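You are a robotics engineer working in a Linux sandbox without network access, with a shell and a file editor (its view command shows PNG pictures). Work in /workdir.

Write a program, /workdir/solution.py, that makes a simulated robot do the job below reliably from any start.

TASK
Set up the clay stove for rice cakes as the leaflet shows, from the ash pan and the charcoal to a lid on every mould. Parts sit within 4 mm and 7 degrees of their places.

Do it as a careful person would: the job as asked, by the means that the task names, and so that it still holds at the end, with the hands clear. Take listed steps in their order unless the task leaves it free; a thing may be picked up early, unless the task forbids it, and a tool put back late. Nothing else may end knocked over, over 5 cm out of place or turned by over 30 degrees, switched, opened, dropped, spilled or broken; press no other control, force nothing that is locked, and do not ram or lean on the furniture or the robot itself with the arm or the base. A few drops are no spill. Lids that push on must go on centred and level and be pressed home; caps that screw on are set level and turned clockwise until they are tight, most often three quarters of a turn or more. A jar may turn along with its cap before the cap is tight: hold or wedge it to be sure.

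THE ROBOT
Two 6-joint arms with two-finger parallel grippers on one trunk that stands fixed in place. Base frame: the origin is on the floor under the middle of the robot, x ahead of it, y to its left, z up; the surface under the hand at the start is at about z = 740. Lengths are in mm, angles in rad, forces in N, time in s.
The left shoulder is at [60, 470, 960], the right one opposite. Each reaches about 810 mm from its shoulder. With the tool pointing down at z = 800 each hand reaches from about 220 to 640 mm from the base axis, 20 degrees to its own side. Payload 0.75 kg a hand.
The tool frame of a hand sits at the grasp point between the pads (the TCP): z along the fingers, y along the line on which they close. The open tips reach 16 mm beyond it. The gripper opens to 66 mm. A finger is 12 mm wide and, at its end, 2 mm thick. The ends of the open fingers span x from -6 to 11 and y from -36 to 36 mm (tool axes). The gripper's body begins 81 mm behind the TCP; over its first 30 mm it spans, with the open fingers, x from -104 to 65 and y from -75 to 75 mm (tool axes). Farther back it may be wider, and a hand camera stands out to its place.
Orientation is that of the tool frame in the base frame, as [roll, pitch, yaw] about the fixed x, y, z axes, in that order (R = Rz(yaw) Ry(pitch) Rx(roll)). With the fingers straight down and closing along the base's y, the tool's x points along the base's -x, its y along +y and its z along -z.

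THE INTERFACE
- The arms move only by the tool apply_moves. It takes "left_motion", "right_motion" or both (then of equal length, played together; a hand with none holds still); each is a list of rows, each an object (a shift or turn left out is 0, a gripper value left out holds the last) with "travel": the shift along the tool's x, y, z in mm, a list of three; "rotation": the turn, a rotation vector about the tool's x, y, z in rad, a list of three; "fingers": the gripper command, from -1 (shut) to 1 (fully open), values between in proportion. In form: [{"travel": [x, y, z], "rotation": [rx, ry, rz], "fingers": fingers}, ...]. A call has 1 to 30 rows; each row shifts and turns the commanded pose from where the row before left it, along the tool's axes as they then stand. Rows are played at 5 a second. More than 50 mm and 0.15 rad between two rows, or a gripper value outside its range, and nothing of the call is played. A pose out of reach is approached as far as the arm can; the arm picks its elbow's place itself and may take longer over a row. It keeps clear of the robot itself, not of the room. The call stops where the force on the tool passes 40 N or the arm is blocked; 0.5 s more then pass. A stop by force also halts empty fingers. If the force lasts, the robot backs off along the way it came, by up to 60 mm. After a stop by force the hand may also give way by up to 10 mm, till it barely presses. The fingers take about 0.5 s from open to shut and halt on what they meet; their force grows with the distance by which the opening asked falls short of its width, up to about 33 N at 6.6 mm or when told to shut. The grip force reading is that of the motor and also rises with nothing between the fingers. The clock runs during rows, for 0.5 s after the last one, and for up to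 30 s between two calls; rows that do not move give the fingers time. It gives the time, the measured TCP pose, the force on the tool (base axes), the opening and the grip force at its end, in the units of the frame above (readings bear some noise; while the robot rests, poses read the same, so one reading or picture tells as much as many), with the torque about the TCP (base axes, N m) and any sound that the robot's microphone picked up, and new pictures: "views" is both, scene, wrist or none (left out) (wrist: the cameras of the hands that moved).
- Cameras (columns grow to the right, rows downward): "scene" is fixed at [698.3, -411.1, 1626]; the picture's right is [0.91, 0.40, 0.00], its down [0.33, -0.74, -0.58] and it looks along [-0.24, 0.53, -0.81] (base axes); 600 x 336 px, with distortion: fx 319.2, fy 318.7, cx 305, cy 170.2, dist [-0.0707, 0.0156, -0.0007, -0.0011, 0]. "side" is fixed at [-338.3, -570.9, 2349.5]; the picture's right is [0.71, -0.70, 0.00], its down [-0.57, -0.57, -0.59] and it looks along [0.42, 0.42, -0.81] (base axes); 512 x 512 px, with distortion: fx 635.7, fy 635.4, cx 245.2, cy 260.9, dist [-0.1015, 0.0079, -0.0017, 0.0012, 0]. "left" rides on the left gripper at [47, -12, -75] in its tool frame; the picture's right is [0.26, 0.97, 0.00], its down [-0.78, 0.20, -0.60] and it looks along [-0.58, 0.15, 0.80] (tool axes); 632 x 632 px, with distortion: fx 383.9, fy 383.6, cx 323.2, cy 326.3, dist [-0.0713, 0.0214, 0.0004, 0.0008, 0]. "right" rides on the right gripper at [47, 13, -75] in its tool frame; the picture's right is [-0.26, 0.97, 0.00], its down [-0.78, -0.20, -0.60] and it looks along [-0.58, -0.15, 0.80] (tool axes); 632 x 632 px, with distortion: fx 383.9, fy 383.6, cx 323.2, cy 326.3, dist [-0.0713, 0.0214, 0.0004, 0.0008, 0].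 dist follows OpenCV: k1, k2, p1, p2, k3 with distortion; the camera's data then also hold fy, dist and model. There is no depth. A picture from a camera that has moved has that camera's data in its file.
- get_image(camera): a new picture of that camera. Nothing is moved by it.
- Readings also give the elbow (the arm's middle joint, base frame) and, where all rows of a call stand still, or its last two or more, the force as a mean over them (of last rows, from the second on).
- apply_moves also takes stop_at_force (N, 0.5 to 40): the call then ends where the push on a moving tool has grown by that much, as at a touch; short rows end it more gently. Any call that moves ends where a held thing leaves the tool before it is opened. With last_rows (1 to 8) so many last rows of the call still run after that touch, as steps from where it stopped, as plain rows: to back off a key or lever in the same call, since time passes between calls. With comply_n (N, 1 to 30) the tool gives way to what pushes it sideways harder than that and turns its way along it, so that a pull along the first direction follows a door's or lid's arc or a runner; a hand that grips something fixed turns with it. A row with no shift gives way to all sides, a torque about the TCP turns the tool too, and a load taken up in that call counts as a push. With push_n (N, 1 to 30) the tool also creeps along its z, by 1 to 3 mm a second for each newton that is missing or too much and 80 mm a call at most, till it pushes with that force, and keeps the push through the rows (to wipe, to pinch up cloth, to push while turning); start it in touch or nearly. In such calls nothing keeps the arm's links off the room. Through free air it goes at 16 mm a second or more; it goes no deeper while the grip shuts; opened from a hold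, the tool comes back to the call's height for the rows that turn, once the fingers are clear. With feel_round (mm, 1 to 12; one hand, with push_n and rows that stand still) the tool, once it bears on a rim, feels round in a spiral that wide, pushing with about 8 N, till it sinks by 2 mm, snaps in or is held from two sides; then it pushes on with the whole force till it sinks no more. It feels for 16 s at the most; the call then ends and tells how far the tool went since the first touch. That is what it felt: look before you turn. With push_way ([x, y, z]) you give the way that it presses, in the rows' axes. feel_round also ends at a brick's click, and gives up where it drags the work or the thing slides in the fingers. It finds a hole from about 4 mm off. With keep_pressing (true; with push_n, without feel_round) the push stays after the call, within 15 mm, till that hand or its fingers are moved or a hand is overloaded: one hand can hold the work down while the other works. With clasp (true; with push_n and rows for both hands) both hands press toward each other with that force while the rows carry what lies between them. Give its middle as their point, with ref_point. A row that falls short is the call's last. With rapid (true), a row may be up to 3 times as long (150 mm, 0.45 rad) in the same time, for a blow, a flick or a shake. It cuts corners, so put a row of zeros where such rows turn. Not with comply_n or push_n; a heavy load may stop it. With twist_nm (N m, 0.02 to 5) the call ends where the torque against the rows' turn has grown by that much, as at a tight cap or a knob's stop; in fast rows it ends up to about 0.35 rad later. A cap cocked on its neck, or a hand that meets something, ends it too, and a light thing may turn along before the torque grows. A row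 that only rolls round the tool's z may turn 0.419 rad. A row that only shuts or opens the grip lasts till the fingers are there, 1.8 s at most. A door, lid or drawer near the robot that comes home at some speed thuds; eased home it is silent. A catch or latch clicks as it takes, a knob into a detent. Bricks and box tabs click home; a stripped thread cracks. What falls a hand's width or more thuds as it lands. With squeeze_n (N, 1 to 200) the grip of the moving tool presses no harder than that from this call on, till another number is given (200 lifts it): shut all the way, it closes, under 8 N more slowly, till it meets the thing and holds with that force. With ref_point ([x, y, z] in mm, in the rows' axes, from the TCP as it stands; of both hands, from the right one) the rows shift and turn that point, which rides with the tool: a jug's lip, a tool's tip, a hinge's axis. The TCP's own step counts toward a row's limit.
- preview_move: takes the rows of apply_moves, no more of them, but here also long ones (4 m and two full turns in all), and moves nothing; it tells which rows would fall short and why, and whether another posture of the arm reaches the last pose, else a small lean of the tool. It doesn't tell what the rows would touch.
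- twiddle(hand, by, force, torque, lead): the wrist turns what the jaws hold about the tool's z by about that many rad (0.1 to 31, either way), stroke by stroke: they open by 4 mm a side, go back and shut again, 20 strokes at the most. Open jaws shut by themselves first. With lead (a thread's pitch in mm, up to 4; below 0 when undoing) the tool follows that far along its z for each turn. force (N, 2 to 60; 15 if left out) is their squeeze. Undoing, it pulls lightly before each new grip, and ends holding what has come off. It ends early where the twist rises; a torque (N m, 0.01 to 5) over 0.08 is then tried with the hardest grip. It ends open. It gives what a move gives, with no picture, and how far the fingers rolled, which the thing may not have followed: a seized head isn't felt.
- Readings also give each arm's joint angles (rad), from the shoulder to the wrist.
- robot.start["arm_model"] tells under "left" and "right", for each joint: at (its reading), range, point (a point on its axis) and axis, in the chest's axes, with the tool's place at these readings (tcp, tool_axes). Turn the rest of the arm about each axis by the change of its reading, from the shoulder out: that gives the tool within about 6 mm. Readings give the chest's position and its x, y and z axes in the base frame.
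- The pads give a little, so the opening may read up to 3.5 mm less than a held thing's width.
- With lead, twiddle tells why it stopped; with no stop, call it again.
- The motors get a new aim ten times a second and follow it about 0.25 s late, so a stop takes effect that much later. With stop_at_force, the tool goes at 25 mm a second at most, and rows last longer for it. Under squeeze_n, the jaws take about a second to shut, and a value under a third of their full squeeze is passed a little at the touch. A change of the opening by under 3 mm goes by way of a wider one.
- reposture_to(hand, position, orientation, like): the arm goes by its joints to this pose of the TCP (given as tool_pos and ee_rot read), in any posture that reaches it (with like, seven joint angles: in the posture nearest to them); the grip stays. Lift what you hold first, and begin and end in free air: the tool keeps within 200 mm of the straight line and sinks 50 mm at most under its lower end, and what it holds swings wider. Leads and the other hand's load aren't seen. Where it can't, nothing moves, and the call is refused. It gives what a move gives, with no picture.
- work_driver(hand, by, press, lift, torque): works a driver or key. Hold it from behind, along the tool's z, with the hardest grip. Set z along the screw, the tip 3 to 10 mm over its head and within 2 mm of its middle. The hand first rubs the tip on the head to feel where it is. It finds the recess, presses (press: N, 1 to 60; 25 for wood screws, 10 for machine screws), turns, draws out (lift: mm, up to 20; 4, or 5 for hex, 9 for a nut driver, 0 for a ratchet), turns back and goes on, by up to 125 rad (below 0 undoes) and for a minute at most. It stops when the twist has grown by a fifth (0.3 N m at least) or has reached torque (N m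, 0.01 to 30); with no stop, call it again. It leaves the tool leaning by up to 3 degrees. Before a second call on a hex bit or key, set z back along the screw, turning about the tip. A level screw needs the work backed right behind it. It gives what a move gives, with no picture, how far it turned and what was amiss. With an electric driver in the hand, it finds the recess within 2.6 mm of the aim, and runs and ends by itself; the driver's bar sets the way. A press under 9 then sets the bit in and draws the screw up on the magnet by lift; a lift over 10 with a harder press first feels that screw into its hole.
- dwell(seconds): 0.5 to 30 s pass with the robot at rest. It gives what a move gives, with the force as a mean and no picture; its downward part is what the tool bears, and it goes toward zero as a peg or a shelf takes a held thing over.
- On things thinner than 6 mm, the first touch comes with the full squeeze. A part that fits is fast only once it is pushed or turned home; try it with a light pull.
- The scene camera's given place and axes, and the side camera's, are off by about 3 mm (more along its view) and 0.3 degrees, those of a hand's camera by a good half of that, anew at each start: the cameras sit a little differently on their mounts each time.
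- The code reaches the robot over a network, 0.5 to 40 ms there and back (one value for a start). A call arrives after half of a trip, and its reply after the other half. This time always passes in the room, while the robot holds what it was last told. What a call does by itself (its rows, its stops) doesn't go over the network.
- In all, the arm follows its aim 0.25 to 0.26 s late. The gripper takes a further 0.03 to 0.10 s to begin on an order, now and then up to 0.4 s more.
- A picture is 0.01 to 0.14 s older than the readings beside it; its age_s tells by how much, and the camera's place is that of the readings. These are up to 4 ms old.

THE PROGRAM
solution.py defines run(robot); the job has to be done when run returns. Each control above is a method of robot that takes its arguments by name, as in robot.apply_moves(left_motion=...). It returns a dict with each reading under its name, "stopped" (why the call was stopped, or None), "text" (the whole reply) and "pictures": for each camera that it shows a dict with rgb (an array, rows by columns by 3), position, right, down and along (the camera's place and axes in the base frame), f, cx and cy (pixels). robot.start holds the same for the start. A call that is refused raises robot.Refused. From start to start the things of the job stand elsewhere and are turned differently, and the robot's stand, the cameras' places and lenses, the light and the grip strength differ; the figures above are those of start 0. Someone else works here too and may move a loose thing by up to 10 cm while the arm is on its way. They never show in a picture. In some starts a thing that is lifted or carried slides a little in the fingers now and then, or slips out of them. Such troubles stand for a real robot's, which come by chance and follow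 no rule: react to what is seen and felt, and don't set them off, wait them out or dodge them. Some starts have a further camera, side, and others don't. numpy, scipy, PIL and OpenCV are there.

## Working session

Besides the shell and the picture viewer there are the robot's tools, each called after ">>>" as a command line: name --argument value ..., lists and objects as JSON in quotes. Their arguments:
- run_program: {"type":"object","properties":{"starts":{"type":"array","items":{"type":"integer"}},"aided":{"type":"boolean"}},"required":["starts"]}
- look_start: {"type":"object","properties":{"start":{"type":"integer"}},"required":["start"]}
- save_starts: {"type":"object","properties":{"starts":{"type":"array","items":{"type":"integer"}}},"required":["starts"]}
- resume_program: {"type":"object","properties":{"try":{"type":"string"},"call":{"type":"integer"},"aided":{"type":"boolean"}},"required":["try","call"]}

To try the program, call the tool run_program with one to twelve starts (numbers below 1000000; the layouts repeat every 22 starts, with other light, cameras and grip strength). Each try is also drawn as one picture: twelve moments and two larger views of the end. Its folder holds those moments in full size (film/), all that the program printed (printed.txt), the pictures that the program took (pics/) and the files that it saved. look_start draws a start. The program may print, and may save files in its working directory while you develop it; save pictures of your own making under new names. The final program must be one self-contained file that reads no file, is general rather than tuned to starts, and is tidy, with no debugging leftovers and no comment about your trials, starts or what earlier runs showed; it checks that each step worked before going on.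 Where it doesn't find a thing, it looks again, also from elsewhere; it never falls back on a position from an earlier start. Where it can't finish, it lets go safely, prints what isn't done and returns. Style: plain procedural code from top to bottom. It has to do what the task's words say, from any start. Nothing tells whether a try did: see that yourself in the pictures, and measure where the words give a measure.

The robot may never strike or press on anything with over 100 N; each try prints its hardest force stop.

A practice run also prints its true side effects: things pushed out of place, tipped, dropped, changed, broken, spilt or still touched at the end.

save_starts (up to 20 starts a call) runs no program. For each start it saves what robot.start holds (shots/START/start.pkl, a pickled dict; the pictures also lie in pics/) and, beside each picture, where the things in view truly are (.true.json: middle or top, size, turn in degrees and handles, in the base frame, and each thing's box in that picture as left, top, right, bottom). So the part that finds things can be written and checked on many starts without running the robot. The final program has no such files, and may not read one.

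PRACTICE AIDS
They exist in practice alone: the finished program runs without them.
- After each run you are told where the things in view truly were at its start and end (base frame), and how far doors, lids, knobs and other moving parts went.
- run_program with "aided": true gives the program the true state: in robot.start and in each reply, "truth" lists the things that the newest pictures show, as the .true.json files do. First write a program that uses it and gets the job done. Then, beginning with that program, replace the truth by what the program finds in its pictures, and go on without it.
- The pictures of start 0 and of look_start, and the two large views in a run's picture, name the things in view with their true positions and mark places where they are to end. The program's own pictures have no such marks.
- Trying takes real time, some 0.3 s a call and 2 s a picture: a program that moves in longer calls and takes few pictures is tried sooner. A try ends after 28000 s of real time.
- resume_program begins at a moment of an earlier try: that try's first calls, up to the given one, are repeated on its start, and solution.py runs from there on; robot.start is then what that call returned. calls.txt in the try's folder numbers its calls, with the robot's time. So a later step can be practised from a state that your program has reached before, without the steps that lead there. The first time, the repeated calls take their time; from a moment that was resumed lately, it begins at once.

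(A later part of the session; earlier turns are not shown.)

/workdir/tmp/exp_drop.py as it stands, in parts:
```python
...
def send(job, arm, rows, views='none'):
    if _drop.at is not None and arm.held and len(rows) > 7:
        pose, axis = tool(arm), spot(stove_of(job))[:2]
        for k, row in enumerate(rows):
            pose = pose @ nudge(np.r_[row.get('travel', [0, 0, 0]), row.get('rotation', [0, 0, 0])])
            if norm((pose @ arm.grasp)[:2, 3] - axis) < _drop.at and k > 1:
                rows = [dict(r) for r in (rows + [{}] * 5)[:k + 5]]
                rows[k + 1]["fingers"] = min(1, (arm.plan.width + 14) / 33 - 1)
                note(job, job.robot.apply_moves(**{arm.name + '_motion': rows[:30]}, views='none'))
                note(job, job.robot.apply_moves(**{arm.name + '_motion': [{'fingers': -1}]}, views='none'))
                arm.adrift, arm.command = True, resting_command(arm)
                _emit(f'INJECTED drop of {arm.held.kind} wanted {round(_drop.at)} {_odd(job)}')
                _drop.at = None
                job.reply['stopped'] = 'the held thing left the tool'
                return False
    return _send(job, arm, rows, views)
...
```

```bash
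cd /workdir; for d in runs/021_*; do echo $d; grep "INJ\|!!" $d/dev.txt | grep -v "held thing left" | sed 's/INJECTED drop of //' | cut -c1-130; done
```

```text
runs/021_start58
14 !! the fingers landed on the plate
18 !! the plate is not where it was seen
30 plate wanted 103 [('plate', [43, 81, 126], 0)]
43 !! the stove is not where it was seen
75 mould wanted 30 []
87 mould wanted 130 [('mould', [-74, -87, 134], 0)]
128 mould wanted 137 [('mould', [40, -168, 11], 180)]
154 mould wanted 43 [('mould', [40, -168, 11], 180), ('mould', [-30, 55, 127], 27)]
165 !! the mould has swung in the fingers
208 mould wanted 191 [('mould', [42, -168, 11], 180)]
237 mould wanted 180 [('mould', [42, -168, 11], 180), ('mould', [164, 8, 11], 180)]
247 !! the left arm was stopped: stopped in row 23 (left hand): the force on the tool passed its limit at 44 N (the readings are f
253 !! the left arm was stopped: stopped in row 3 (left hand): the force on the tool passed its limit at 51 N (the readings are fr
259 !! the mould is not where it was seen
264 !! the mould is not where it was seen
270 !! the mould is not where it was seen
276 !! the mould is not where it was seen
282 !! the mould is not where it was seen
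288 !! the mould is not where it was seen
294 !! the mould is not where it was seen
294 !! GAVE UP mould [('mould', [42, -168, 11], 180), ('mould', [164, 8, 11], 180)]
306 lid wanted 190 [('mould', [42, -168, 11], 180), ('mould', [164, 8, 11], 180)]
340 lid wanted 194 [('mould', [42, -168, 11], 180), ('mould', [164, 8, 11], 180)]
376 lid wanted 149 [('lid', [91, -320, 17], 130), ('mould', [39, -160, 11], 180), ('mould', [164, 8, 11], 180)]
417 !! the lid is not where it was seen
495 !! the lid is not where it was seen
495 !! GAVE UP lid [('lid', [91, -320, 17], 130), ('mould', [39, -160, 11], 180), ('mould', [164, 8, 11], 180)]
505 lid wanted 140 [('lid', [91, -320, 17], 130), ('mould', [39, -160, 11], 180), ('mould', [164, 8, 11], 180)]
532 lid wanted 64 [('lid', [91, -320, 17], 130), ('mould', [39, -160, 11], 180), ('lid', [-33, -59, 137], 14), ('mould', [164, 8, 
564 lid wanted 186 [('lid', [91, -320, 17], 130), ('mould', [39, -160, 11], 180), ('mould', [164, 8, 11], 180)]
588 !! Not done: 1 mould, 2 lid
runs/021_start59
20 plate wanted 112 [('plate', [45, 179, 72], 39)]
56 !! the plate is not where it was seen
69 !! the stove is not where it was seen
87 !! the stove is not where it was seen
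103 !! the stove is not where it was seen
119 !! the stove is not where it was seen
135 !! the stove is not where it was seen
154 !! the stove is not where it was seen
219 mould wanted 171 []
254 mould wanted 173 [('mould', [-1, -152, 11], 180)]
306 mould wanted 146 [('mould', [2, -153, 11], 180)]
387 !! the fingers missed the mould
392 !! the left arm was stopped: stopped in row 3 (left hand): the force on the tool passed its limit at 40 N (the readings are fr
397 !! the left arm was stopped: stopped in row 4 (left hand): the force on the tool passed its limit at 40 N (the readings are fr
402 !! the mould is not where it was seen
405 !! no arm can bring a mould to its place
408 !! no arm can bring a mould to its place
411 !! no arm can bring a mould to its place
414 !! no arm can bring a mould to its place
417 !! no arm can bring a mould to its place
417 !! GAVE UP mould [('plate', [-57, 35, 117], 0), ('mould', [-82, 98, 121], 0), ('mould', [1, -154, 11], 180), ('mould', [-125, 
426 !! the stove is not where it was seen
474 !! the lid is not where it was seen
478 !! the lid is not where it was seen
583 !! GAVE UP lid [('mould', [59, -194, 11], 180), ('lid', [-71, -152, 19], 5)]
590 lid wanted 144 [('mould', [59, -194, 11], 180), ('lid', [-71, -152, 19], 5)]
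596 !! the lid is not where it was seen
600 !! the lid is not where it was seen
722 !! GAVE UP lid [('mould', [60, -194, 11], 180), ('lid', [-70, -152, 19], 5)]
753 lid wanted 90 [('mould', [60, -194, 11], 180), ('lid', [-16, -72, 140], 0)]
778 !! Not done: 1 mould, 5 lid
runs/021_start60
26 plate wanted 140 [('plate', [47, 118, 126], 0)]
110 mould wanted 148 []
207 mould wanted 102 [('mould', [66, 16, 121], 0)]
268 lid wanted 154 [('lid', [-42, -153, 17], 130), ('mould', [66, 16, 121], 0)]
274 !! the lid is not where it was seen
388 lid wanted 143 [('lid', [88, -168, 17], 130), ('lid', [-99, -148, 17], 130), ('mould', [66, 16, 121], 0)]
507 !! no loose lid was found
507 !! GAVE UP lid [('lid', [89, -167, 17], 130), ('lid', [-99, -148, 17], 130), ('mould', [66, 16, 121], 0)]
548 !! no loose lid was found
548 !! GAVE UP lid [('lid', [89, -167, 17], 130), ('lid', [-99, -148, 17], 130), ('mould', [66, 16, 121], 0)]
552 !! Not done: 2 lid
runs/021_start62
22 plate wanted 126 [('plate', [27, 119, 101], 65)]
107 !! no loose plate was found
148 !! no loose plate was found
152 !! Not done: 1 plate, 1 basket, 1 pan, 7 mould, 7 lid
runs/021_start65
39 plate wanted 111 [('plate', [39, 81, 126], 0)]
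79 mould wanted 182 []
215 mould wanted 102 [('mould', [-46, -59, 127], 28)]
224 !! the fingers missed the mould
232 !! the fingers missed the mould
236 !! the mould is not where it was seen
246 !! the mould has swung in the fingers
309 lid wanted 132 []
349 lid wanted 103 [('lid', [-4, -113, 140], 0)]
385 lid wanted 57 [('lid', [127, 48, 17], 130)]
462 lid wanted 200 [('lid', [128, 50, 17], 130)]
488 lid wanted 188 [('lid', [129, 49, 17], 130)]
520 lid wanted 149 [('lid', [129, 49, 17], 130)]
554 !! the lid is not where it was seen
559 !! the lid is not where it was seen
564 !! the lid is not where it was seen
569 !! the lid is not where it was seen
574 !! the lid is not where it was seen
579 !! the lid is not where it was seen
584 !! the lid is not where it was seen
589 !! the lid is not where it was seen
594 !! the lid is not where it was seen
599 !! the lid is not where it was seen
599 !! GAVE UP lid [('lid', [130, 49, 17], 130)]
604 !! Not done: 1 lid
runs/021_start67
21 plate wanted 196 []
35 !! the stove is not where it was seen
46 !! the fingers landed on the plate
72 mould wanted 45 [('mould', [-33, -49, 127], 27)]
79 !! the mould is not where it was seen
88 !! the fingers missed the mould
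98 !! the mould has swung in the fingers
167 mould wanted 131 [('mould', [-34, -67, 127], 26)]
178 !! the mould has swung in the fingers
301 lid wanted 172 [('lid', [-123, -108, 17], 130)]
330 !! the lid is not where it was seen
344 !! the lid is not where it was seen
370 !! the lid is not where it was seen
398 !! the lid is not where it was seen
426 !! the lid is not where it was seen
454 !! the lid is not where it was seen
482 !! the lid is not where it was seen
512 !! the lid is not where it was seen
525 !! the lid is not where it was seen
525 !! GAVE UP lid [('lid', [-123, -108, 17], 130)]
539 !! the lid is not where it was seen
567 !! the lid is not where it was seen
581 !! the lid is not where it was seen
611 !! the lid is not where it was seen
625 !! the lid is not where it was seen
655 !! the lid is not where it was seen
682 !! the lid is not where it was seen
710 !! the lid is not where it was seen
738 !! the lid is not where it was seen
752 !! the lid is not where it was seen
752 !! GAVE UP lid [('lid', [-122, -108, 17], 130)]
758 !! Not done: 6 lid
```

```bash
cd /workdir && ls && wc -l src/*.py && ls tmp | head -150 && cat build.sh
```

```text
__pycache__
build.sh
pics
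runs
shots
solution.py
src
start0
tmp
    48 src/dev.py
    17 src/devlog.py
   340 src/p1_motion.py
   658 src/p2_vision.py
   258 src/p3_plan.py
   569 src/p4_work.py
   238 src/p5_main.py
  2128 total
M.pkl
a.txt
acc.py
b2.py
b3.py
base.py
bundle.py
calls.py
chk.py
col2.py
collect.py
crop.py
e1.py
e2.py
e3.py
e4.py
e5.py
e70.py
e71.py
e80.py
e81.py
e82.py
ed.py
exp.py
exp_drop.py
exp_mode.py
fake.py
fakeall.out
fakeall.sh
fakelib.py
geo.py
groups.py
kin.py
lag.py
lag_test.py
lay.py
ld.py
lf.py
lm.py
m.png
m2.png
mont.py
mv.py
off.py
ov
ov.py
panV.pkl
plate_views.pkl
prof
prog.py
prog_r.py
res.py
resume.pkl
rl.py
rp.py
slips.py
src_015
src_016
src_017
src_018
src_c2
st.py
stuck0.pkl
stuck1.pkl
stuck10.pkl
stuck11.pkl
stuck12.pkl
stuck13.pkl
stuck14.pkl
stuck15.pkl
stuck16.pkl
stuck17.pkl
stuck18.pkl
stuck19.pkl
stuck2.pkl
stuck20.pkl
stuck21.pkl
stuck3.pkl
stuck4.pkl
stuck5.pkl
stuck6.pkl
stuck7.pkl
stuck8.pkl
stuck9.pkl
summ.py
survey_test.py
t1.py
t10.py
t11.py
t12.py
t13.py
t2.py
t20.py
t3.py
t30.py
t31.py
t32.py
t33.py
t34.py
t35.py
t4.py
t40.py
t41.py
t42.py
t43.py
t5.py
t50.py
t51.py
t52.py
t53.py
t54.py
t55.py
t56.py
t6.py
t60.py
t61.py
t62.py
t63.py
t64.py
t7.py
t8.py
t80.py
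t81.py
t9.py
trail0.pkl
trail1.pkl
trail10.pkl
trail11.pkl
trail12.pkl
trail13.pkl
trail14.pkl
trail15.pkl
trail16.pkl
trail17.pkl
trail18.pkl
trail19.pkl
trail2.pkl
trail20.pkl
trail21.pkl
trail3.pkl
trail4.pkl
trail5.pkl
trail6.pkl
trail7.pkl
trail8.pkl
trail9.pkl
v.py
vc.py
vis.py
vz.py
#!/bin/sh
cd /workdir && cat src/p[0-9]*.py src/devlog.py src/dev.py > solution.py && python -c "import ast;ast.parse(open('solution.py').read())"
```

```bash
cd /workdir && cat src/p1_motion.py
```

```text
"""Sets up the clay stove: ash pan, charcoal basket, mould plate, seven moulds, seven lids.

Lengths are in mm and angles in rad. Poses are 4 x 4 matrices in the base frame.
The hand cameras find the parts and, while they do, calibrate the arms.
"""
from itertools import islice, takewhile
from types import SimpleNamespace as Record

import cv2
import numpy as np
from scipy.spatial.transform import Rotation

DEG = np.pi / 180
TABLE = 740.0
UP = np.array([0.0, 0.0, 1.0])
inv = np.linalg.inv
norm = np.linalg.norm


class Trouble(Exception):
    """A step that could not be done."""


# ---------------------------------------------------------------- poses

def rot_x(a):
    c, s = np.cos(a), np.sin(a)
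    return np.array([[1, 0, 0], [0, c, -s], [0, s, c]])


def rot_y(a):
    c, s = np.cos(a), np.sin(a)
    return np.array([[c, 0, s], [0, 1, 0], [-s, 0, c]])


def rot_z(a):
    c, s = np.cos(a), np.sin(a)
    return np.array([[c, -s, 0], [s, c, 0], [0, 0, 1]])


def frame(place, axes=None):
    pose = np.eye(4)
    pose[:3, 3] = place
    if axes is not None:
        pose[:3, :3] = axes
    return pose


def nudge(step):
    """The pose of a shift and a rotation vector."""
    return frame(step[:3], cv2.Rodrigues(np.array(step[3:], float))[0])


def step_of(pose):
    return np.r_[pose[:3, 3], Rotation.from_matrix(pose[:3, :3]).as_rotvec()]


def adjoint(pose):
    """Turns a small step given in this pose's own axes into one in the axes that hold it."""
    axes = pose[:3, :3]
    return np.block([[axes, np.cross(pose[:3, 3], axes.T).T], [np.zeros((3, 3)), axes]])


def carried(pose, points):
    return np.asarray(points, float) @ pose[:3, :3].T + pose[:3, 3]


def shifted(pose, by):
    return frame(by) @ pose


def spun(pose, point, angle):
    """The pose, turned about the vertical through a point."""
    return frame(point, rot_z(angle)) @ frame(-point) @ pose


def wrap(angle, period=2 * np.pi):
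    return (angle + period / 2) % period - period / 2


def way(angle):
    return np.array([np.cos(angle), np.sin(angle), 0.0])


def bearing(vector):
    return np.arctan2(vector[1], vector[0])


def lean_of(pose):
    return np.arccos(np.clip(pose[2, 2], -1, 1))


def hand_axes(heading, tilt):
    """Fingers down, camera looking toward the heading, finger tips swung that way by the tilt."""
    return rot_z(heading) @ rot_y(-tilt) @ np.diag([-1.0, 1.0, -1.0])


# ---------------------------------------------------------------- arm model

SHOULDERS = {'left': np.array([60.0, 470.0, 960.0]), 'right': np.array([60.0, -470.0, 960.0])}
JOINT_SIGNS = {'left': np.array([-1, 1, 1, -1, 1, -1]), 'right': np.ones(6)}
JOINT_LOW = np.array([-2.9, -1.7, 0.42, -2.4, 0.16, -2.88])
JOINT_HIGH = np.array([2.9, 1.218, 3.0, 2.4, 2.15, 2.88])
UPPER_ARM, CRANK, FOREARM, HAND = np.hypot(60, 300), np.arctan2(60, 300), 300.0, 199.7
TOOL_AXES = np.array([[0.0, 0, 1], [0, 1, 0], [-1, 0, 0]])
WRIST_REACH = 602.0

# Spread of an arm's unknown errors: joint zeros, joint scales, sag per N m, sag per N m of
# the load, shoulder place and lean, link lengths, tool place and lean, and a local rest.
ERROR_SPREAD = np.r_[np.array([1, 1, 1.2, 2.5, 2.5, 2.5]) * DEG, np.full(6, 0.004),
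                     np.array([0.1, 0.15, 0.6, 0.6]) * DEG, np.array([0.15, 0.2, 0.8, 0.8]) * DEG,
                     [10, 10, 10, 0.3 * DEG, 0.3 * DEG], [3, 3], [2, 2, 2, 0.3 * DEG, 0.3 * DEG],
                     np.full(3, 0.6), np.full(3, 0.12 * DEG)]
ERRORS = len(ERROR_SPREAD)


def links(q, longer=(0.0, 0.0)):
    """Joint axes, elbow, wrist and tool pose, from the shoulder."""
    waist = rot_z(q[0])
    upper = waist @ rot_y(q[1] + CRANK)
    elbow = upper[:, 2] * (UPPER_ARM + longer[0])
    fore = waist @ rot_y(q[1] + q[2] - np.pi / 2)
    wrist = elbow + fore[:, 0] * (FOREARM + longer[1])
    hand = fore @ rot_x(q[3]) @ rot_y(q[4])
    axes = np.array([UP, waist[:, 1], waist[:, 1], fore[:, 0], hand[:, 1], hand[:, 0]])
    return axes, elbow, wrist, frame(wrist + hand[:, 0] * HAND, hand @ rot_x(q[5]) @ TOOL_AXES)


def ideal_pose(arm, q):
    return shifted(links(q)[3], arm.shoulder)


def ideal_joints(arm, pose):
    wrist = pose[:3, 3] - pose[:3, 2] * HAND - arm.shoulder
    span = np.clip(norm(wrist), 50, UPPER_ARM + FOREARM - 0.1)
    waist = bearing(wrist)
    rise = np.arccos((UPPER_ARM ** 2 + span ** 2 - FOREARM ** 2) / (2 * UPPER_ARM * span))
    shoulder = np.arctan2(np.hypot(wrist[0], wrist[1]), wrist[2]) - rise - CRANK
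    elbow = np.arccos((span ** 2 - UPPER_ARM ** 2 - FOREARM ** 2) / (2 * UPPER_ARM * FOREARM)) + CRANK
    m = (rot_z(waist) @ rot_y(shoulder + elbow - np.pi / 2)).T @ pose[:3, :3] @ TOOL_AXES.T
    return np.array([waist, shoulder, elbow, np.arctan2(m[1, 0], -m[2, 0]),
                     np.arccos(np.clip(m[0, 0], -1, 1)), np.arctan2(m[0, 1], m[0, 2])])


def torques(arm, q):
    """Joint torques (N m) from the arm's own weight and from its load."""
    axes, elbow, wrist, tool = links(q)
    pivots = np.array([np.zeros(3), np.zeros(3), elbow, wrist, wrist, wrist])

    def of(mass, place, joints):
        lever = (place - pivots) / 1000
        return 9.81 * mass * (axes[:, 1] * lever[:, 0] - axes[:, 0] * lever[:, 1]) * (np.arange(6) < joints)

    own = of(0.8, 0.7 * elbow, 2) + of(0.7, 0.45 * elbow + 0.55 * wrist, 3) + of(0.75, carried(tool, [-8, 0, -110]), 6)
    load = of(arm.held.mass, carried(tool, arm.grasp[:3, 3]), 6) if arm.held else np.zeros(6)
    return own, load


def true_pose(arm, q, errors=None, weight=None):
    """Where the tool truly is at these joint readings, by the calibration so far."""
    e = arm.errors if errors is None else errors
    own, load = weight or torques(arm, q)
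    bent = q + e[:6] + e[6:12] * (q - [0, 0.3, 1.7, 0, 1.2, 0])
    bent[1:5] += e[12:16] * (own - [0, 6, 2.7, 0, 0, 0])[1:5] + e[16:20] * load[1:5]
    base = nudge(np.r_[arm.shoulder + e[20:23], e[23:25], 0])
    return base @ links(bent, e[25:27])[3] @ nudge(np.r_[e[27:32], 0] + e[32:])


def joints_for(arm, pose, rounds=3):
    """Joint readings that put the tool truly at this pose."""
    aim = pose
    for _ in range(rounds):
        q = ideal_joints(arm, aim)
        aim = ideal_pose(arm, q) @ inv(true_pose(arm, q)) @ pose
    return ideal_joints(arm, aim)


def joint_room(q):
    return min((q - JOINT_LOW).min(), (JOINT_HIGH - q).min())


def within_reach(arm, pose):
    """The pose, drawn toward the shoulder as far as the arm's length demands."""
    wrist = pose[:3, 3] - pose[:3, 2] * HAND - arm.shoulder
    beyond = norm(wrist[:2]) - np.sqrt(max((WRIST_REACH - 8) ** 2 - wrist[2] ** 2, 1e4))
    return shifted(pose, -max(beyond, 0) * way(bearing(wrist)))


def tool(arm):
    return true_pose(arm, arm.q)


# ---------------------------------------------------------------- moving

# A joint comes to rest short of its command by: a constant, friction, sag, friction that
# grows with the weight, and sag from the load. These are first guesses; the arm learns its own.
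LAG_GUESS = DEG * np.array([[0, 0.2, 0, 0, 0], [0, 0.2, -0.1, 0.16, -0.9], [0, 0.25, 0, 0.08, -0.9],
                            [0, 0.25, 0, 0, -1.5], [0, 0.4, 0, 0, -1.5], [0, 0.3, 0, 0, 0]])
LAG_SPREAD = DEG * np.array([0.4, 0.15, 0.08, 0.04, 0.5])
STICKING = 0.12 * DEG


def new_arm(name):
    return Record(name=name, shoulder=SHOULDERS[name], errors=np.zeros(ERRORS), held=None, grasp=None,
                  lag=LAG_GUESS.copy(), lag_doubt=np.tile(np.diag(LAG_SPREAD ** 2), (6, 1, 1)),
                  going=np.zeros(6), adrift=True, white=np.full(3, 170.0), mount=None, mount_known=False,
                  looked_from=np.eye(4), view=None, parked=False, failed_at=[], daring=0.0, leaflet=np.array([700.0, 400.0]))


def note(job, reply):
    job.reply = reply
    for arm in job.arms:
        arm.q = np.delete(reply[arm.name + '_joint angles'], 2) * JOINT_SIGNS[arm.name]
        arm.opening = reply[arm.name + '_opening']


def read_pose(job, arm):
    turn = Rotation.from_euler('xyz', job.reply[arm.name + '_ee_rot'])
    return frame(job.reply[arm.name + '_tool_pos'], turn.as_matrix())


def lag_terms(arm, q, going):
    own, load = torques(arm, q)
    return np.c_[np.ones(6), going, own, going * np.abs(own), load]


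def learn_lag(arm, driven):
    terms = lag_terms(arm, arm.q, arm.going)
    for j in np.flatnonzero(driven):
        doubt = arm.lag_doubt[j] + np.diag([0.06 * DEG, 0.04 * DEG, 0, 0, 0]) ** 2
        gain = doubt @ terms[j] / (terms[j] @ doubt @ terms[j] + (0.1 * DEG) ** 2)
        arm.lag[j] += gain * np.clip(arm.command[j] - arm.q[j] - terms[j] @ arm.lag[j], -DEG, DEG)
        arm.lag_doubt[j] = doubt - np.outer(gain, terms[j] @ doubt)


def resting_command(arm):
    """The command under which the arm stays where it is and presses on nothing."""
    q = np.clip(arm.q, JOINT_LOW, JOINT_HIGH)
    return q + (lag_terms(arm, q, np.zeros(6)) * arm.lag).sum(1)


def anchor(job, arm):
    """Makes the arm's command known again by sending it to where it is. For free air only."""
    command = resting_command(arm)
    pose = ideal_pose(arm, command)
    try:
        note(job, job.robot.reposture_to(hand=arm.name, position=pose[:3, 3].tolist(),
                                         orientation=Rotation.from_matrix(pose[:3, :3]).as_euler('xyz').tolist(),
                                         like=np.insert(command * JOINT_SIGNS[arm.name], 2, 0).tolist()))
    except job.robot.Refused:
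        return
    arm.command, arm.adrift = command, False


def send(job, arm, rows, views='none'):
    """Plays rows. Returns False where an arm was stopped or fell short, which changes its command."""
    note(job, job.robot.apply_moves(**{arm.name + '_motion': rows}, views=views))
    halted = job.reply['stopped'] or 'out of reach' in job.reply['text']
    for each in job.arms:
        if halted and (each is arm or each.name in str(job.reply['stopped'])):
            each.command, each.adrift = ideal_joints(each, read_pose(job, each)), True
    return not halted


def play(job, arm, commands, opening=None, picture=False):
    """Plays joint commands as rows. Tells whether all of them were played."""
    poses, rows = [ideal_pose(arm, q) for q in [arm.command] + commands], []
    for start, end in zip(poses, poses[1:]):
        whole = step_of(inv(start) @ end)
        count = int(max(norm(whole[:3]) / 47, norm(whole[3:]) / 0.142)) + 1
        travel, turn = whole[:3] / count, whole[3:] / count
        rows += [{'travel': Rotation.from_rotvec(-i * turn).apply(travel).tolist(), 'rotation': turn.tolist()} for i in range(count)]
    arm.command = commands[-1]
    rows += [{}] * picture
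    if opening is not None:
        rows[0]['fingers'] = opening / 33 - 1
    return all(send(job, arm, rows[i:i + 30], 'wrist' if picture and i + 30 >= len(rows) else 'none') for i in range(0, len(rows), 30))


def follow(job, arm, poses, touching=False, **options):
    """Leads the tool through true poses, commanding each joint beyond its friction."""
    expected, command, commands = arm.q.copy(), arm.command.copy(), []
    driven = np.zeros(6, bool)
    for pose in poses:
        q = joints_for(arm, pose)
        moves = np.abs(q - expected) > STICKING
        arm.going = np.where(moves, np.sign(q - expected), arm.going)
        expected = np.where(moves, q, expected)
        command = np.where(moves, q + (lag_terms(arm, q, arm.going) * arm.lag).sum(1), command)
        commands.append(command)
        driven |= moves
    arm.parked = False
    done = play(job, arm, commands, **options)
    if done and not touching and not arm.adrift:
        learn_lag(arm, driven)
    return done


def eased(count):
    """Shares of a way that start and end gently."""
    pace = np.minimum(1, 0.45 * np.minimum(np.arange(count) + 1, count - np.arange(count)))
    return np.cumsum(pace) / pace.sum()


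def line(start, end, pace=20.0):
    turn = step_of(inv(start) @ end)[3:]
    shift = end[:3, 3] - start[:3, 3]
    count = int(max(norm(shift) / pace, norm(turn) / 0.09) + 0.6) + 1
    return [shifted(start @ nudge(np.r_[0, 0, 0, turn * t]), shift * t) for t in eased(count)]


def swing(arm, start, end, pace=42.0):
    """A way round the shoulder on which height, tilt and wrist roll change evenly."""
    def numbers(pose):
        wrist = pose[:3, 3] - pose[:3, 2] * HAND - arm.shoulder
        own = rot_z(-bearing(wrist)) @ pose[:3, :3]
        lean = np.cross(-UP, own[:, 2])
        lean *= np.arccos(np.clip(-own[2, 2], -1, 1)) / max(norm(lean), 1e-9)
        upright = nudge(np.r_[0, 0, 0, -lean])[:3, :3] @ own
        return np.r_[bearing(wrist), norm(wrist[:2]), pose[2, 3], lean[:2], bearing(-upright[:, 0])]

    def pose_at(n):
        axes = rot_z(n[0]) @ nudge([0, 0, 0, n[3], n[4], 0])[:3, :3] @ hand_axes(n[5], 0)
        place = arm.shoulder + n[1] * way(n[0]) + axes[:, 2] * HAND
        return frame([place[0], place[1], n[2]], axes)

    a, b = numbers(start), numbers(end)
    gap = b - a
    length = norm([gap[0] * max(a[1], b[1]), gap[1], gap[2]]) + HAND * norm(gap[3:5])
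    count = int(max(length / pace, norm([gap[0] + gap[5], gap[3], gap[4]]) / 0.13) + 1.5) + 1
    return [pose_at(a + gap * t) for t in eased(count)]


def miss(arm, pose):
    return tool(arm)[:3, 3] - pose[:3, 3]


def grip(job, arm, opening):
    """Sets the fingers to an opening and gives them time."""
    send(job, arm, [{'fingers': opening / 33 - 1}])
```

```bash
cd /workdir && sed -n 1,340p src/p2_vision.py
```

```text
# ---------------------------------------------------------------- shapes

# Picture layers in which edges are sought: redness, paleness and blackness.
CLAY, LIGHT, BLACK = range(3)
FAR, ALL, NEAR = -1, 0, 1


def arc(layer, radius, height, inside=1, side=ALL, centre=(0, 0), count=48):
    """Edge points on a circle, as rows of place, direction, facing and layer.

    The layer is higher to the left of the direction. A point shows where it faces the camera.
    """
    out = np.array([way(a) for a in (np.arange(count) + 0.5) * 2 * np.pi / count])
    facing = out * side if side else np.tile(UP, (count, 1))
    return np.c_[radius * out + [*centre, height], inside * np.cross(UP, out), facing, np.full(count, layer)]


def bar(layer, start, end, count, facing=UP):
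    places = np.linspace(start, end, count)
    direction = (places[-1] - places[0]) / norm(places[-1] - places[0])
    return np.c_[places, np.tile([*direction, *facing, layer], (count, 1))]


def both_sides(edge, axis):
    flip = np.where(np.arange(3) == axis, -1, 1)
    return np.r_[edge, edge * np.r_[flip, -flip, flip, 1]]


def clear_of_lugs(edge):
    return edge[np.abs(edge[:, 1]) > 21]


def hole_arcs(layer, radius, height, side):
    return np.vstack([arc(layer, radius, height, -1, side, hole[:2], 20) for hole in HOLES])


def outline(*edges):
    """Edges in one table, with their number in a last column."""
    return np.vstack([np.c_[edge, np.full(len(edge), i)] for i, edge in enumerate(edges)])


def block(xs, ys, zs):
    return np.array([(x, y, z) for x in xs for y in ys for z in zs], float)


def drum(x, y, radius, heights):
    return np.array([radius * way(a) + [x, y, z] for z in heights for a in np.arange(24) * np.pi / 12])


# Each part is described from the middle of its underside. The stove's opening faces -y, its
# notches and the plate's lugs lie on x, and the pan's handle points along -y.
HOLES = [np.zeros(3)] + [67.8 * way((30 + 60 * i) * DEG) for i in range(6)]
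NOTCHES = both_sides(both_sides(bar(CLAY, (116, 18, 120.6), (124, 18, 120.6), 5), 0), 1)
JAMBS = both_sides(bar(CLAY, (36.5, -105.4, 33), (36.5, -105.4, 11), 14, (0, -1, 0)), 0)
LINTEL = arc(CLAY, 111, 34.5, 1, NEAR, count=144)[101:115]
PAN_ENDS = [bar(LIGHT, (-28, 74.2, 20.8), (28, 74.2, 20.8), 12), bar(LIGHT, (30, -37.9, 31.5), (-30, -37.9, 31.5), 12),
            both_sides(bar(CLAY, (6.8, -73, 23), (6.8, -48, 23), 7, (-1, 0, 0)), 0),
            both_sides(bar(CLAY, (6.3, -73, 9), (6.3, -48, 9), 7, (1, 0, 0)), 0),
            bar(CLAY, (-4, -77.4, 10.5), (4, -77.4, 10.5), 5, (0, -1, 0))]
BASKET_TOP = [arc(LIGHT, 52.7, 32, -1), arc(LIGHT, 8.6, 56.5, count=16)]
EDGES = {
    'stove': outline(clear_of_lugs(arc(CLAY, 126.7, 119.4, 1, FAR, count=120)),
                     clear_of_lugs(arc(CLAY, 114.6, 120.8, -1, NEAR, count=96)),
                     clear_of_lugs(arc(CLAY, 114.1, 111.9, -1, FAR, count=96)),
                     arc(CLAY, 122.5, 82.5, -1, NEAR, count=72), arc(CLAY, 124.8, 95.2, 1, NEAR, count=72),
                     arc(CLAY, 108.6, 0, 1, NEAR), NOTCHES, JAMBS, LINTEL),
    'pan': outline(both_sides(bar(LIGHT, (32, 70, 23), (32, -30, 23), 18), 0), *PAN_ENDS),
    'basket': outline(arc(BLACK, 53.6, 0, 1, NEAR), arc(LIGHT, 54.8, 32.2, 1, NEAR), *BASKET_TOP),
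    'plate': outline(clear_of_lugs(arc(CLAY, 111.7, 10.6, 1, FAR, count=64)),
                     clear_of_lugs(arc(CLAY, 111.5, 0.4, 1, NEAR, count=64)),
                     hole_arcs(CLAY, 24.2, 10.6, NEAR), hole_arcs(CLAY, 24.4, 0.9, FAR),
                     both_sides(both_sides(bar(CLAY, (125, 14.8, 10.7), (114, 14.8, 10.7), 5, (0, -1, 0)), 0), 1),
                     both_sides(both_sides(bar(CLAY, (125, 14.3, 0.5), (114, 14.3, 0.5), 5, (0, 1, 0)), 0), 1)),
    'mould': outline(arc(CLAY, 24.4, 22.5, -1, NEAR), arc(CLAY, 28.7, 22, 1, FAR), arc(CLAY, 28.3, 13.5, 1, NEAR)),
    'lid': outline(arc(CLAY, 28.9, 8.6, 1, FAR), arc(CLAY, 28.9, 6, 1, NEAR)),
}
EDGES_AT_STOVE = {
    'pan': outline(both_sides(bar(CLAY, (35.1, 74, 23.6), (35.1, 20, 23.6), 14), 0),
                   bar(CLAY, (-30, 77, 22.3), (30, 77, 22.3), 14),
                   both_sides(bar(CLAY, (41.6, -38, 30), (41.6, -38, 8), 7, (0, -1, 0)), 0), *PAN_ENDS),
    'basket': outline(arc(LIGHT, 54.8, 32.2), *BASKET_TOP),
    'plate': outline(hole_arcs(LIGHT, 24.15, 10.9, NEAR), hole_arcs(LIGHT, 24.35, 11, FAR)),
    'lid': outline(arc(LIGHT, 28.9, 9)),
}

# Upright rings that fill each part: middle x and y, inner and outer radius, bottom and top.
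SOLIDS = {
    'stove': [(0, 0, 0, 107, 0, 8), (0, 0, 0, 109.5, 8, 45), (0, 0, 88, 114, 45, 62), (0, 0, 96, 120, 62, 82),
              (0, 0, 101, 123, 82, 110), (0, 0, 115, 125.5, 110, 118)],
    'pan': [(0, 45, 0, 46, 0, 23), (0, -8, 0, 48, 0, 30), (0, -60, 0, 16, 0, 23)],
    'basket': [(0, 0, 0, 55, 0, 32), (0, 0, 0, 9, 32, 56)],
    'plate': [(0, 0, 0, 111.5, 0, 10.5), (113, 0, 0, 17, 0, 10.5), (-113, 0, 0, 17, 0, 10.5)],
    'mould': [(0, 0, 0, 28, 12.5, 22.5), (0, 0, 0, 21, 0, 12.5)],
    'lid': [(0, 0, 0, 29, 6, 9), (0, 0, 0, 21, 0, 13), (0, 0, 0, 9, 13, 34)],
    'all lids': [(0, 0, 0, 96, 118, 140), (0, 0, 0, 76, 140, 161)],
}

# Convex pieces that cover each part.
HULLS = {kind: [drum(x, y, outer, heights) for x, y, _, outer, *heights in SOLIDS[kind]] for kind in SOLIDS}
HULLS['pan'] = [block((-35, 0, 35), (-10, 20, 50, 77), (0, 22)), block((-42, -20, 20, 42), (-39, -36), (0, 32)),
                block((-35, 35), (-36, -10), (23,)), block((-6, 6), (-78, -60, -39), (8, 23))]
RADIUS = {'stove': 126.5, 'pan': 80.0, 'basket': 55.0, 'plate': 127.0, 'mould': 28.0, 'lid': 29.0}
MASS = {'stove': 0.0, 'pan': 0.15, 'basket': 0.2, 'plate': 0.6, 'mould': 0.03, 'lid': 0.03}
COUNT = {'stove': 1, 'plate': 1, 'basket': 1, 'pan': 1, 'mould': 7, 'lid': 7}

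# The middle of the pads' working ends, in the tool's frame.
PAD = np.array([3.0, 0.0, 11.0])


def finger_edges(opening):
    half = opening / 2
    return outline(both_sides(bar(BLACK, (-3.2, half + 0.4, 10.9), (-18.5, half + 4.6, -31.3), 14), 1),
                   both_sides(bar(BLACK, (13.1, half + 11.8, -8.7), (8.5, half + 3.6, 12.5), 12), 1),
                   both_sides(bar(BLACK, (5.0, half, 15.6), (0.8, half, 15.6), 6), 1))


def finger_corners(opening, side):
    corners = np.array([(-2, -0.3, 16), (8.3, -0.3, 16), (8.3, 2.7, 16), (14, 13, -10), (-11, 2.2, -10),
                        (-23, 5.4, -43), (-29, 7, -58), (25, 5, -43), (23, 26, -40), (-40, 45, -55), (-45, 90, -62)])
    return (corners + [0, opening / 2, 0]) * [1, side, 1]


def solids_of(things):
    """The upright rings that fill these parts. Those of a part that leans are the taller for it."""
    rings = []
    for thing in things:
        pose = place(thing)
        for x, y, inner, outer, low, high in SOLIDS[thing.kind]:
            ends = carried(pose, [(x, y, low), (x, y, high)])
            sway = max(outer * norm(pose[:2, 2]) - 2, 0)
            rings.append([*ends[0, :2], inner, outer, ends[:, 2].min() - sway, ends[:, 2].max() + sway])
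    return np.array(rings).reshape(-1, 6)


def hidden_by(rings, points, eye):
    """Which points the rings hide from the eye."""
    run = (eye - points)[:, None]
    rise = np.copysign(np.maximum(np.abs(run[..., 2]), 1), run[..., 2])
    low, high = np.sort([(rings[:, i] - points[:, 2:]) / rise for i in (4, 5)], 0)
    low, high = np.maximum(low, np.minimum(1.5 / np.abs(rise), 0.04)), np.minimum(high, 1)
    start, run = points[:, None, :2] - rings[:, :2], run[..., :2]
    closest = np.clip(-(start * run).sum(2) / ((run * run).sum(2) + 1e-9), low, high)
    near, first, last = (norm(start + run * share[..., None], axis=2) for share in (closest, low, high))
    return ((high > low) & (near < rings[:, 3] + 0.7) & (np.maximum(first, last) > rings[:, 2])).any(1)


# ---------------------------------------------------------------- pictures

def project(view, points):
    lens = view.lens
    depth = np.maximum(points[..., 2], 1)
    x, y = points[..., 0] / depth, points[..., 1] / depth
    k1, k2, p1, p2 = lens['dist'][:4]
    r2 = np.minimum(x * x + y * y, 3)
    gain = 1 + k1 * r2 + k2 * r2 * r2
    return np.stack([lens['f'] * (x * gain + 2 * p1 * x * y + p2 * (r2 + 2 * x * x)) + lens['cx'],
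                     lens['fy'] * (y * gain + p1 * (r2 + 2 * y * y) + 2 * p2 * x * y) + lens['cy']], -1)


def sample(image, pixels):
    pixels = pixels.astype(np.float32)
    return cv2.remap(image, pixels[..., 0], pixels[..., 1], cv2.INTER_LINEAR)


def shadow(view, points):
    """The pixels that a convex thing covers, given its points in the camera's frame."""
    hull = cv2.convexHull(np.clip(project(view, points), -3000, 3000).astype(np.int32))
    return cv2.fillConvexPoly(np.zeros_like(view.free), hull, 1)


def blank_out(view, pixels):
    view.free &= 1 - cv2.dilate(pixels, cv2.getStructuringElement(cv2.MORPH_ELLIPSE, (9, 9)))


def take_view(job, arm):
    """The hand camera's last picture, white balanced and split into layers."""
    picture = job.reply['pictures'][arm.name]
    rgb = cv2.GaussianBlur(picture['rgb'].astype(np.float32), (0, 0), 0.7)
    pixels = rgb[:len(rgb) * 2 // 3:4, ::4].reshape(-1, 3)
    plain = pixels[(pixels.min(1) > 80) & (pixels.max(1) < 1.6 * pixels.min(1))]
    if len(plain) > 0.1 * len(pixels):
        arm.white = np.median(plain, 0)
    rgb *= 170 / arm.white
    red = rgb[..., 0]
    view = Record(arm=arm, lens=picture, rgb=rgb, layers=np.dstack([red - rgb[..., 2], rgb[..., 1:].mean(2), -np.minimum(red, 110)]))
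    view.slopes = [cv2.GaussianBlur(cv2.Sobel(view.layers, -1, 1 - i, i, scale=1 / 8), (0, 0), 1.2) for i in (0, 1)]
    view.free = np.pad(np.ones((red.shape[0] - 10, red.shape[1] - 10), np.uint8), 5)
    if arm.mount is None:
        axes = Rotation.from_matrix(np.array([picture['right'], picture['down'], picture['along']]).T)
        arm.mount = inv(read_pose(job, arm)) @ frame(picture['position'], axes.as_matrix())
    if not arm.mount_known and arm.opening > 60:
        found = fit(view, finger_edges(arm.opening), inv(arm.mount), np.diag([1.5] * 3 + [0.2 * DEG] * 3) ** 2, 3.5)
        if found.support > 0.8:
            arm.mount, arm.mount_known = inv(found.pose), True
    for side in (-1, 1):
        blank_out(view, shadow(view, carried(inv(arm.mount), finger_corners(arm.opening, side))))
    return view


def colours_at(view, points):
    """How much of each colour the picture has at a grid of points in the camera's frame."""
    pixels = project(view, points)
    red, green, blue = np.moveaxis(sample(view.rgb, pixels), 2, 0)
    clay = np.clip(((red - blue) / (red + 15) - 0.25) / 0.2, 0, 1)
    return {'clay': clay, 'bright': clay * np.clip((red - blue - 65) / 40, 0, 1),
            'tan': clay * np.clip((green - 42) / 20, 0, 1), 'black': np.clip((65 - red) / 20, 0, 1) * (1 - clay),
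            'steel': np.clip((blue - red) / (red + 15) / 0.05, 0, 1),
            'free': (sample(view.free, pixels) * (points[..., 2] > 20)).astype(np.float32)}


def camera(arm):
    return tool(arm) @ arm.mount


def in_sight(view, edges, pose):
    """Which edge points face the camera and fall on the free part of the picture."""
    toward = inv(pose)[:3, 3] - edges[:, :3]
    points = carried(pose, edges[:, :3])
    facing = (toward * edges[:, 6:9]).sum(1) > 0
    return facing & (points[:, 2] > 20) & (sample(view.free, project(view, points)[None])[0] > 0)


def edge_marks(view, edges, pose):
    """Pixels of the edge points, their uphill normals, and how a step of the part moves them."""
    points = carried(pose, edges[:, :3])
    pixels = project(view, points)
    moves = np.stack([(project(view, points + 0.1 * axis) - pixels) / 0.1 for axis in pose[:3, :3].T], 1)
    along = (moves * edges[:, 3:6, None]).sum(1)
    normals = along[:, ::-1] * [1, -1] / (norm(along, axis=1)[:, None] + 1e-9)
    pull = (moves * normals[:, None]).sum(2)
    return pixels, normals, np.c_[pull, np.cross(edges[:, :3], pull)]


def pick_layer(values, edges):
    return values[np.arange(len(edges)), ..., edges[:, 9].astype(int)]


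def seek_edges(view, edges, pixels, normals, reach):
    """Distance along each normal to the best edge, and how steep that edge is."""
    steps = np.arange(-np.ceil(reach) - 2, np.ceil(reach) + 3)
    profile = pick_layer(sample(view.layers, pixels[:, None] + steps[:, None] * normals[:, None]), edges)
    slope = (profile[:, 2:] - profile[:, :-2]) / 2
    before, here, after = slope[:, :-2], slope[:, 1:-1], slope[:, 2:]
    peaks = np.where((here >= before) & (here > after), here, 0)
    best = np.arange(len(edges)), (np.sqrt(np.maximum(peaks, 0)) * np.exp(-(steps[2:-2] / reach) ** 2)).argmax(1)
    fine = (before - after)[best] / np.minimum(2 * (before - 2 * here + after)[best], -1e-6)
    return steps[2:-2][best[1]] + np.clip(fine, -1, 1), peaks[best]


def best_shift(view, edges, pixels, normals, reach):
    """The shift in the picture that lays the edge points on the most edges."""
    steps = np.linspace(-reach, reach, 2 * int(min(reach / 1.5, 14)) + 1)
    shifts = np.stack(np.meshgrid(steps, steps), -1).reshape(-1, 2)
    moved = pixels[:, None] + shifts
    slope = sum(pick_layer(sample(view.slopes[i], moved), edges) * normals[:, i:i + 1] for i in (0, 1))
    return shifts[(np.tanh(slope / 8).mean(0) - 0.08 * (norm(shifts, axis=1) / reach) ** 2).argmax()]


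def fit(view, edges, guess, doubt, slack):
    """Fits edges to the picture, from a pose in the camera's frame that may be some mm off.

    Gives the pose, the step that leads there from the guess, the doubt that is left, and the
    share of the edge points that lie on an edge of the picture.
    """
    groups = np.eye(int(edges[:, 10].max()) + 1)[edges[:, 10].astype(int)]
    pixels, normals, pulls = edge_marks(view, edges, guess)
    scale = view.lens['f'] / np.median(carried(guess, edges[:, :3])[:, 2])
    reach = np.clip(slack * scale, 3, 45)
    offsets = normals @ best_shift(view, edges, pixels, normals, reach)
    prior = np.zeros((6 + groups.shape[1],) * 2)
    prior[:6, :6] = inv(doubt)
    prior[6:, 6:] = np.eye(groups.shape[1]) / (0.3 ** 2 + (0.2 * scale) ** 2)
    step = np.linalg.solve(pulls.T @ pulls / 4 + prior[:6, :6], pulls.T @ offsets / 4)
    close = max(1.2, 0.45 * scale)
    for share in (0.6, 0.4, 0.25, 0.15, 0, 0):
        width = max(reach * share, 2.2 * close)
        pixels, normals, pulls = edge_marks(view, edges, guess @ nudge(step))
        offsets, steepness = seek_edges(view, edges, pixels, normals, width)
        terms, wanted, rest = np.c_[pulls, groups], offsets + pulls @ step, offsets
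        for _ in range(3):
            weights = np.clip((steepness - 1.5) / 4, 0, 1) / (1 + (rest / (0.4 * width)) ** 2) ** 2 / (0.25 * width) ** 2
            knowledge = terms.T * weights @ terms + prior
            solution = np.linalg.solve(knowledge, terms.T * weights @ wanted)
            rest = wanted - terms @ solution
        step = solution[:6]
    on_edge = (steepness > 2.5) & (np.abs(wanted - pulls @ step) < 1.5 * close) & (np.abs(rest) < close)
    return Record(pose=guess @ nudge(step), step=step, doubt=inv(knowledge)[:6, :6], support=on_edge.mean(),
                  surprise=step @ prior[:6, :6] @ step, edges=edges, on_edge=on_edge)


# ---------------------------------------------------------------- the map

# One Kalman filter holds the errors of both arms and six numbers for each part at rest.
# A part that has been put into the stove has its pose relative to the stove.
ON_TABLE = np.array([1, 1, 0.2, 0.15 * DEG, 0.15 * DEG, 1])
IN_HAND = np.array([1.5, 0.7, 1.5, 1.5 * DEG, 3 * DEG, 1.5 * DEG])
ENOUGH_SUPPORT = {'stove': 0.55, 'pan': 0.6, 'basket': 0.5, 'plate': 0.6, 'mould': 0.62, 'lid': 0.62}


def place(thing):
    return place(thing.base) @ thing.pose if thing.base else thing.pose


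def spot(thing):
    return place(thing)[:3, 3]


def parts(job, kind):
    return [thing for thing in job.things if thing.kind == kind]


def stove_of(job):
    return parts(job, 'stove')[0]


def slots(job, thing):
    return 2 * ERRORS + 6 * [other is thing for other in job.things].index(True) + np.arange(6)


def arm_slots(job, arm):
    return ERRORS * (arm is job.arms[1]) + np.arange(ERRORS)


def remember(job, kind, pose, spread, base=None, sightings=0):
    thing = Record(kind=kind, mass=MASS[kind], pose=pose, base=base, sightings=sightings, misses=0, seen=None,
                   seated=False, covered=False)
    job.things.append(thing)
    job.doubt = np.pad(job.doubt, (0, 6))
    job.doubt[-6:, -6:] = np.diag(np.square(spread))
    return thing


def forget(job, thing):
    gone = slots(job, thing)
    job.doubt = np.delete(np.delete(job.doubt, gone, 0), gone, 1)
    job.things = [other for other in job.things if other is not thing]
```

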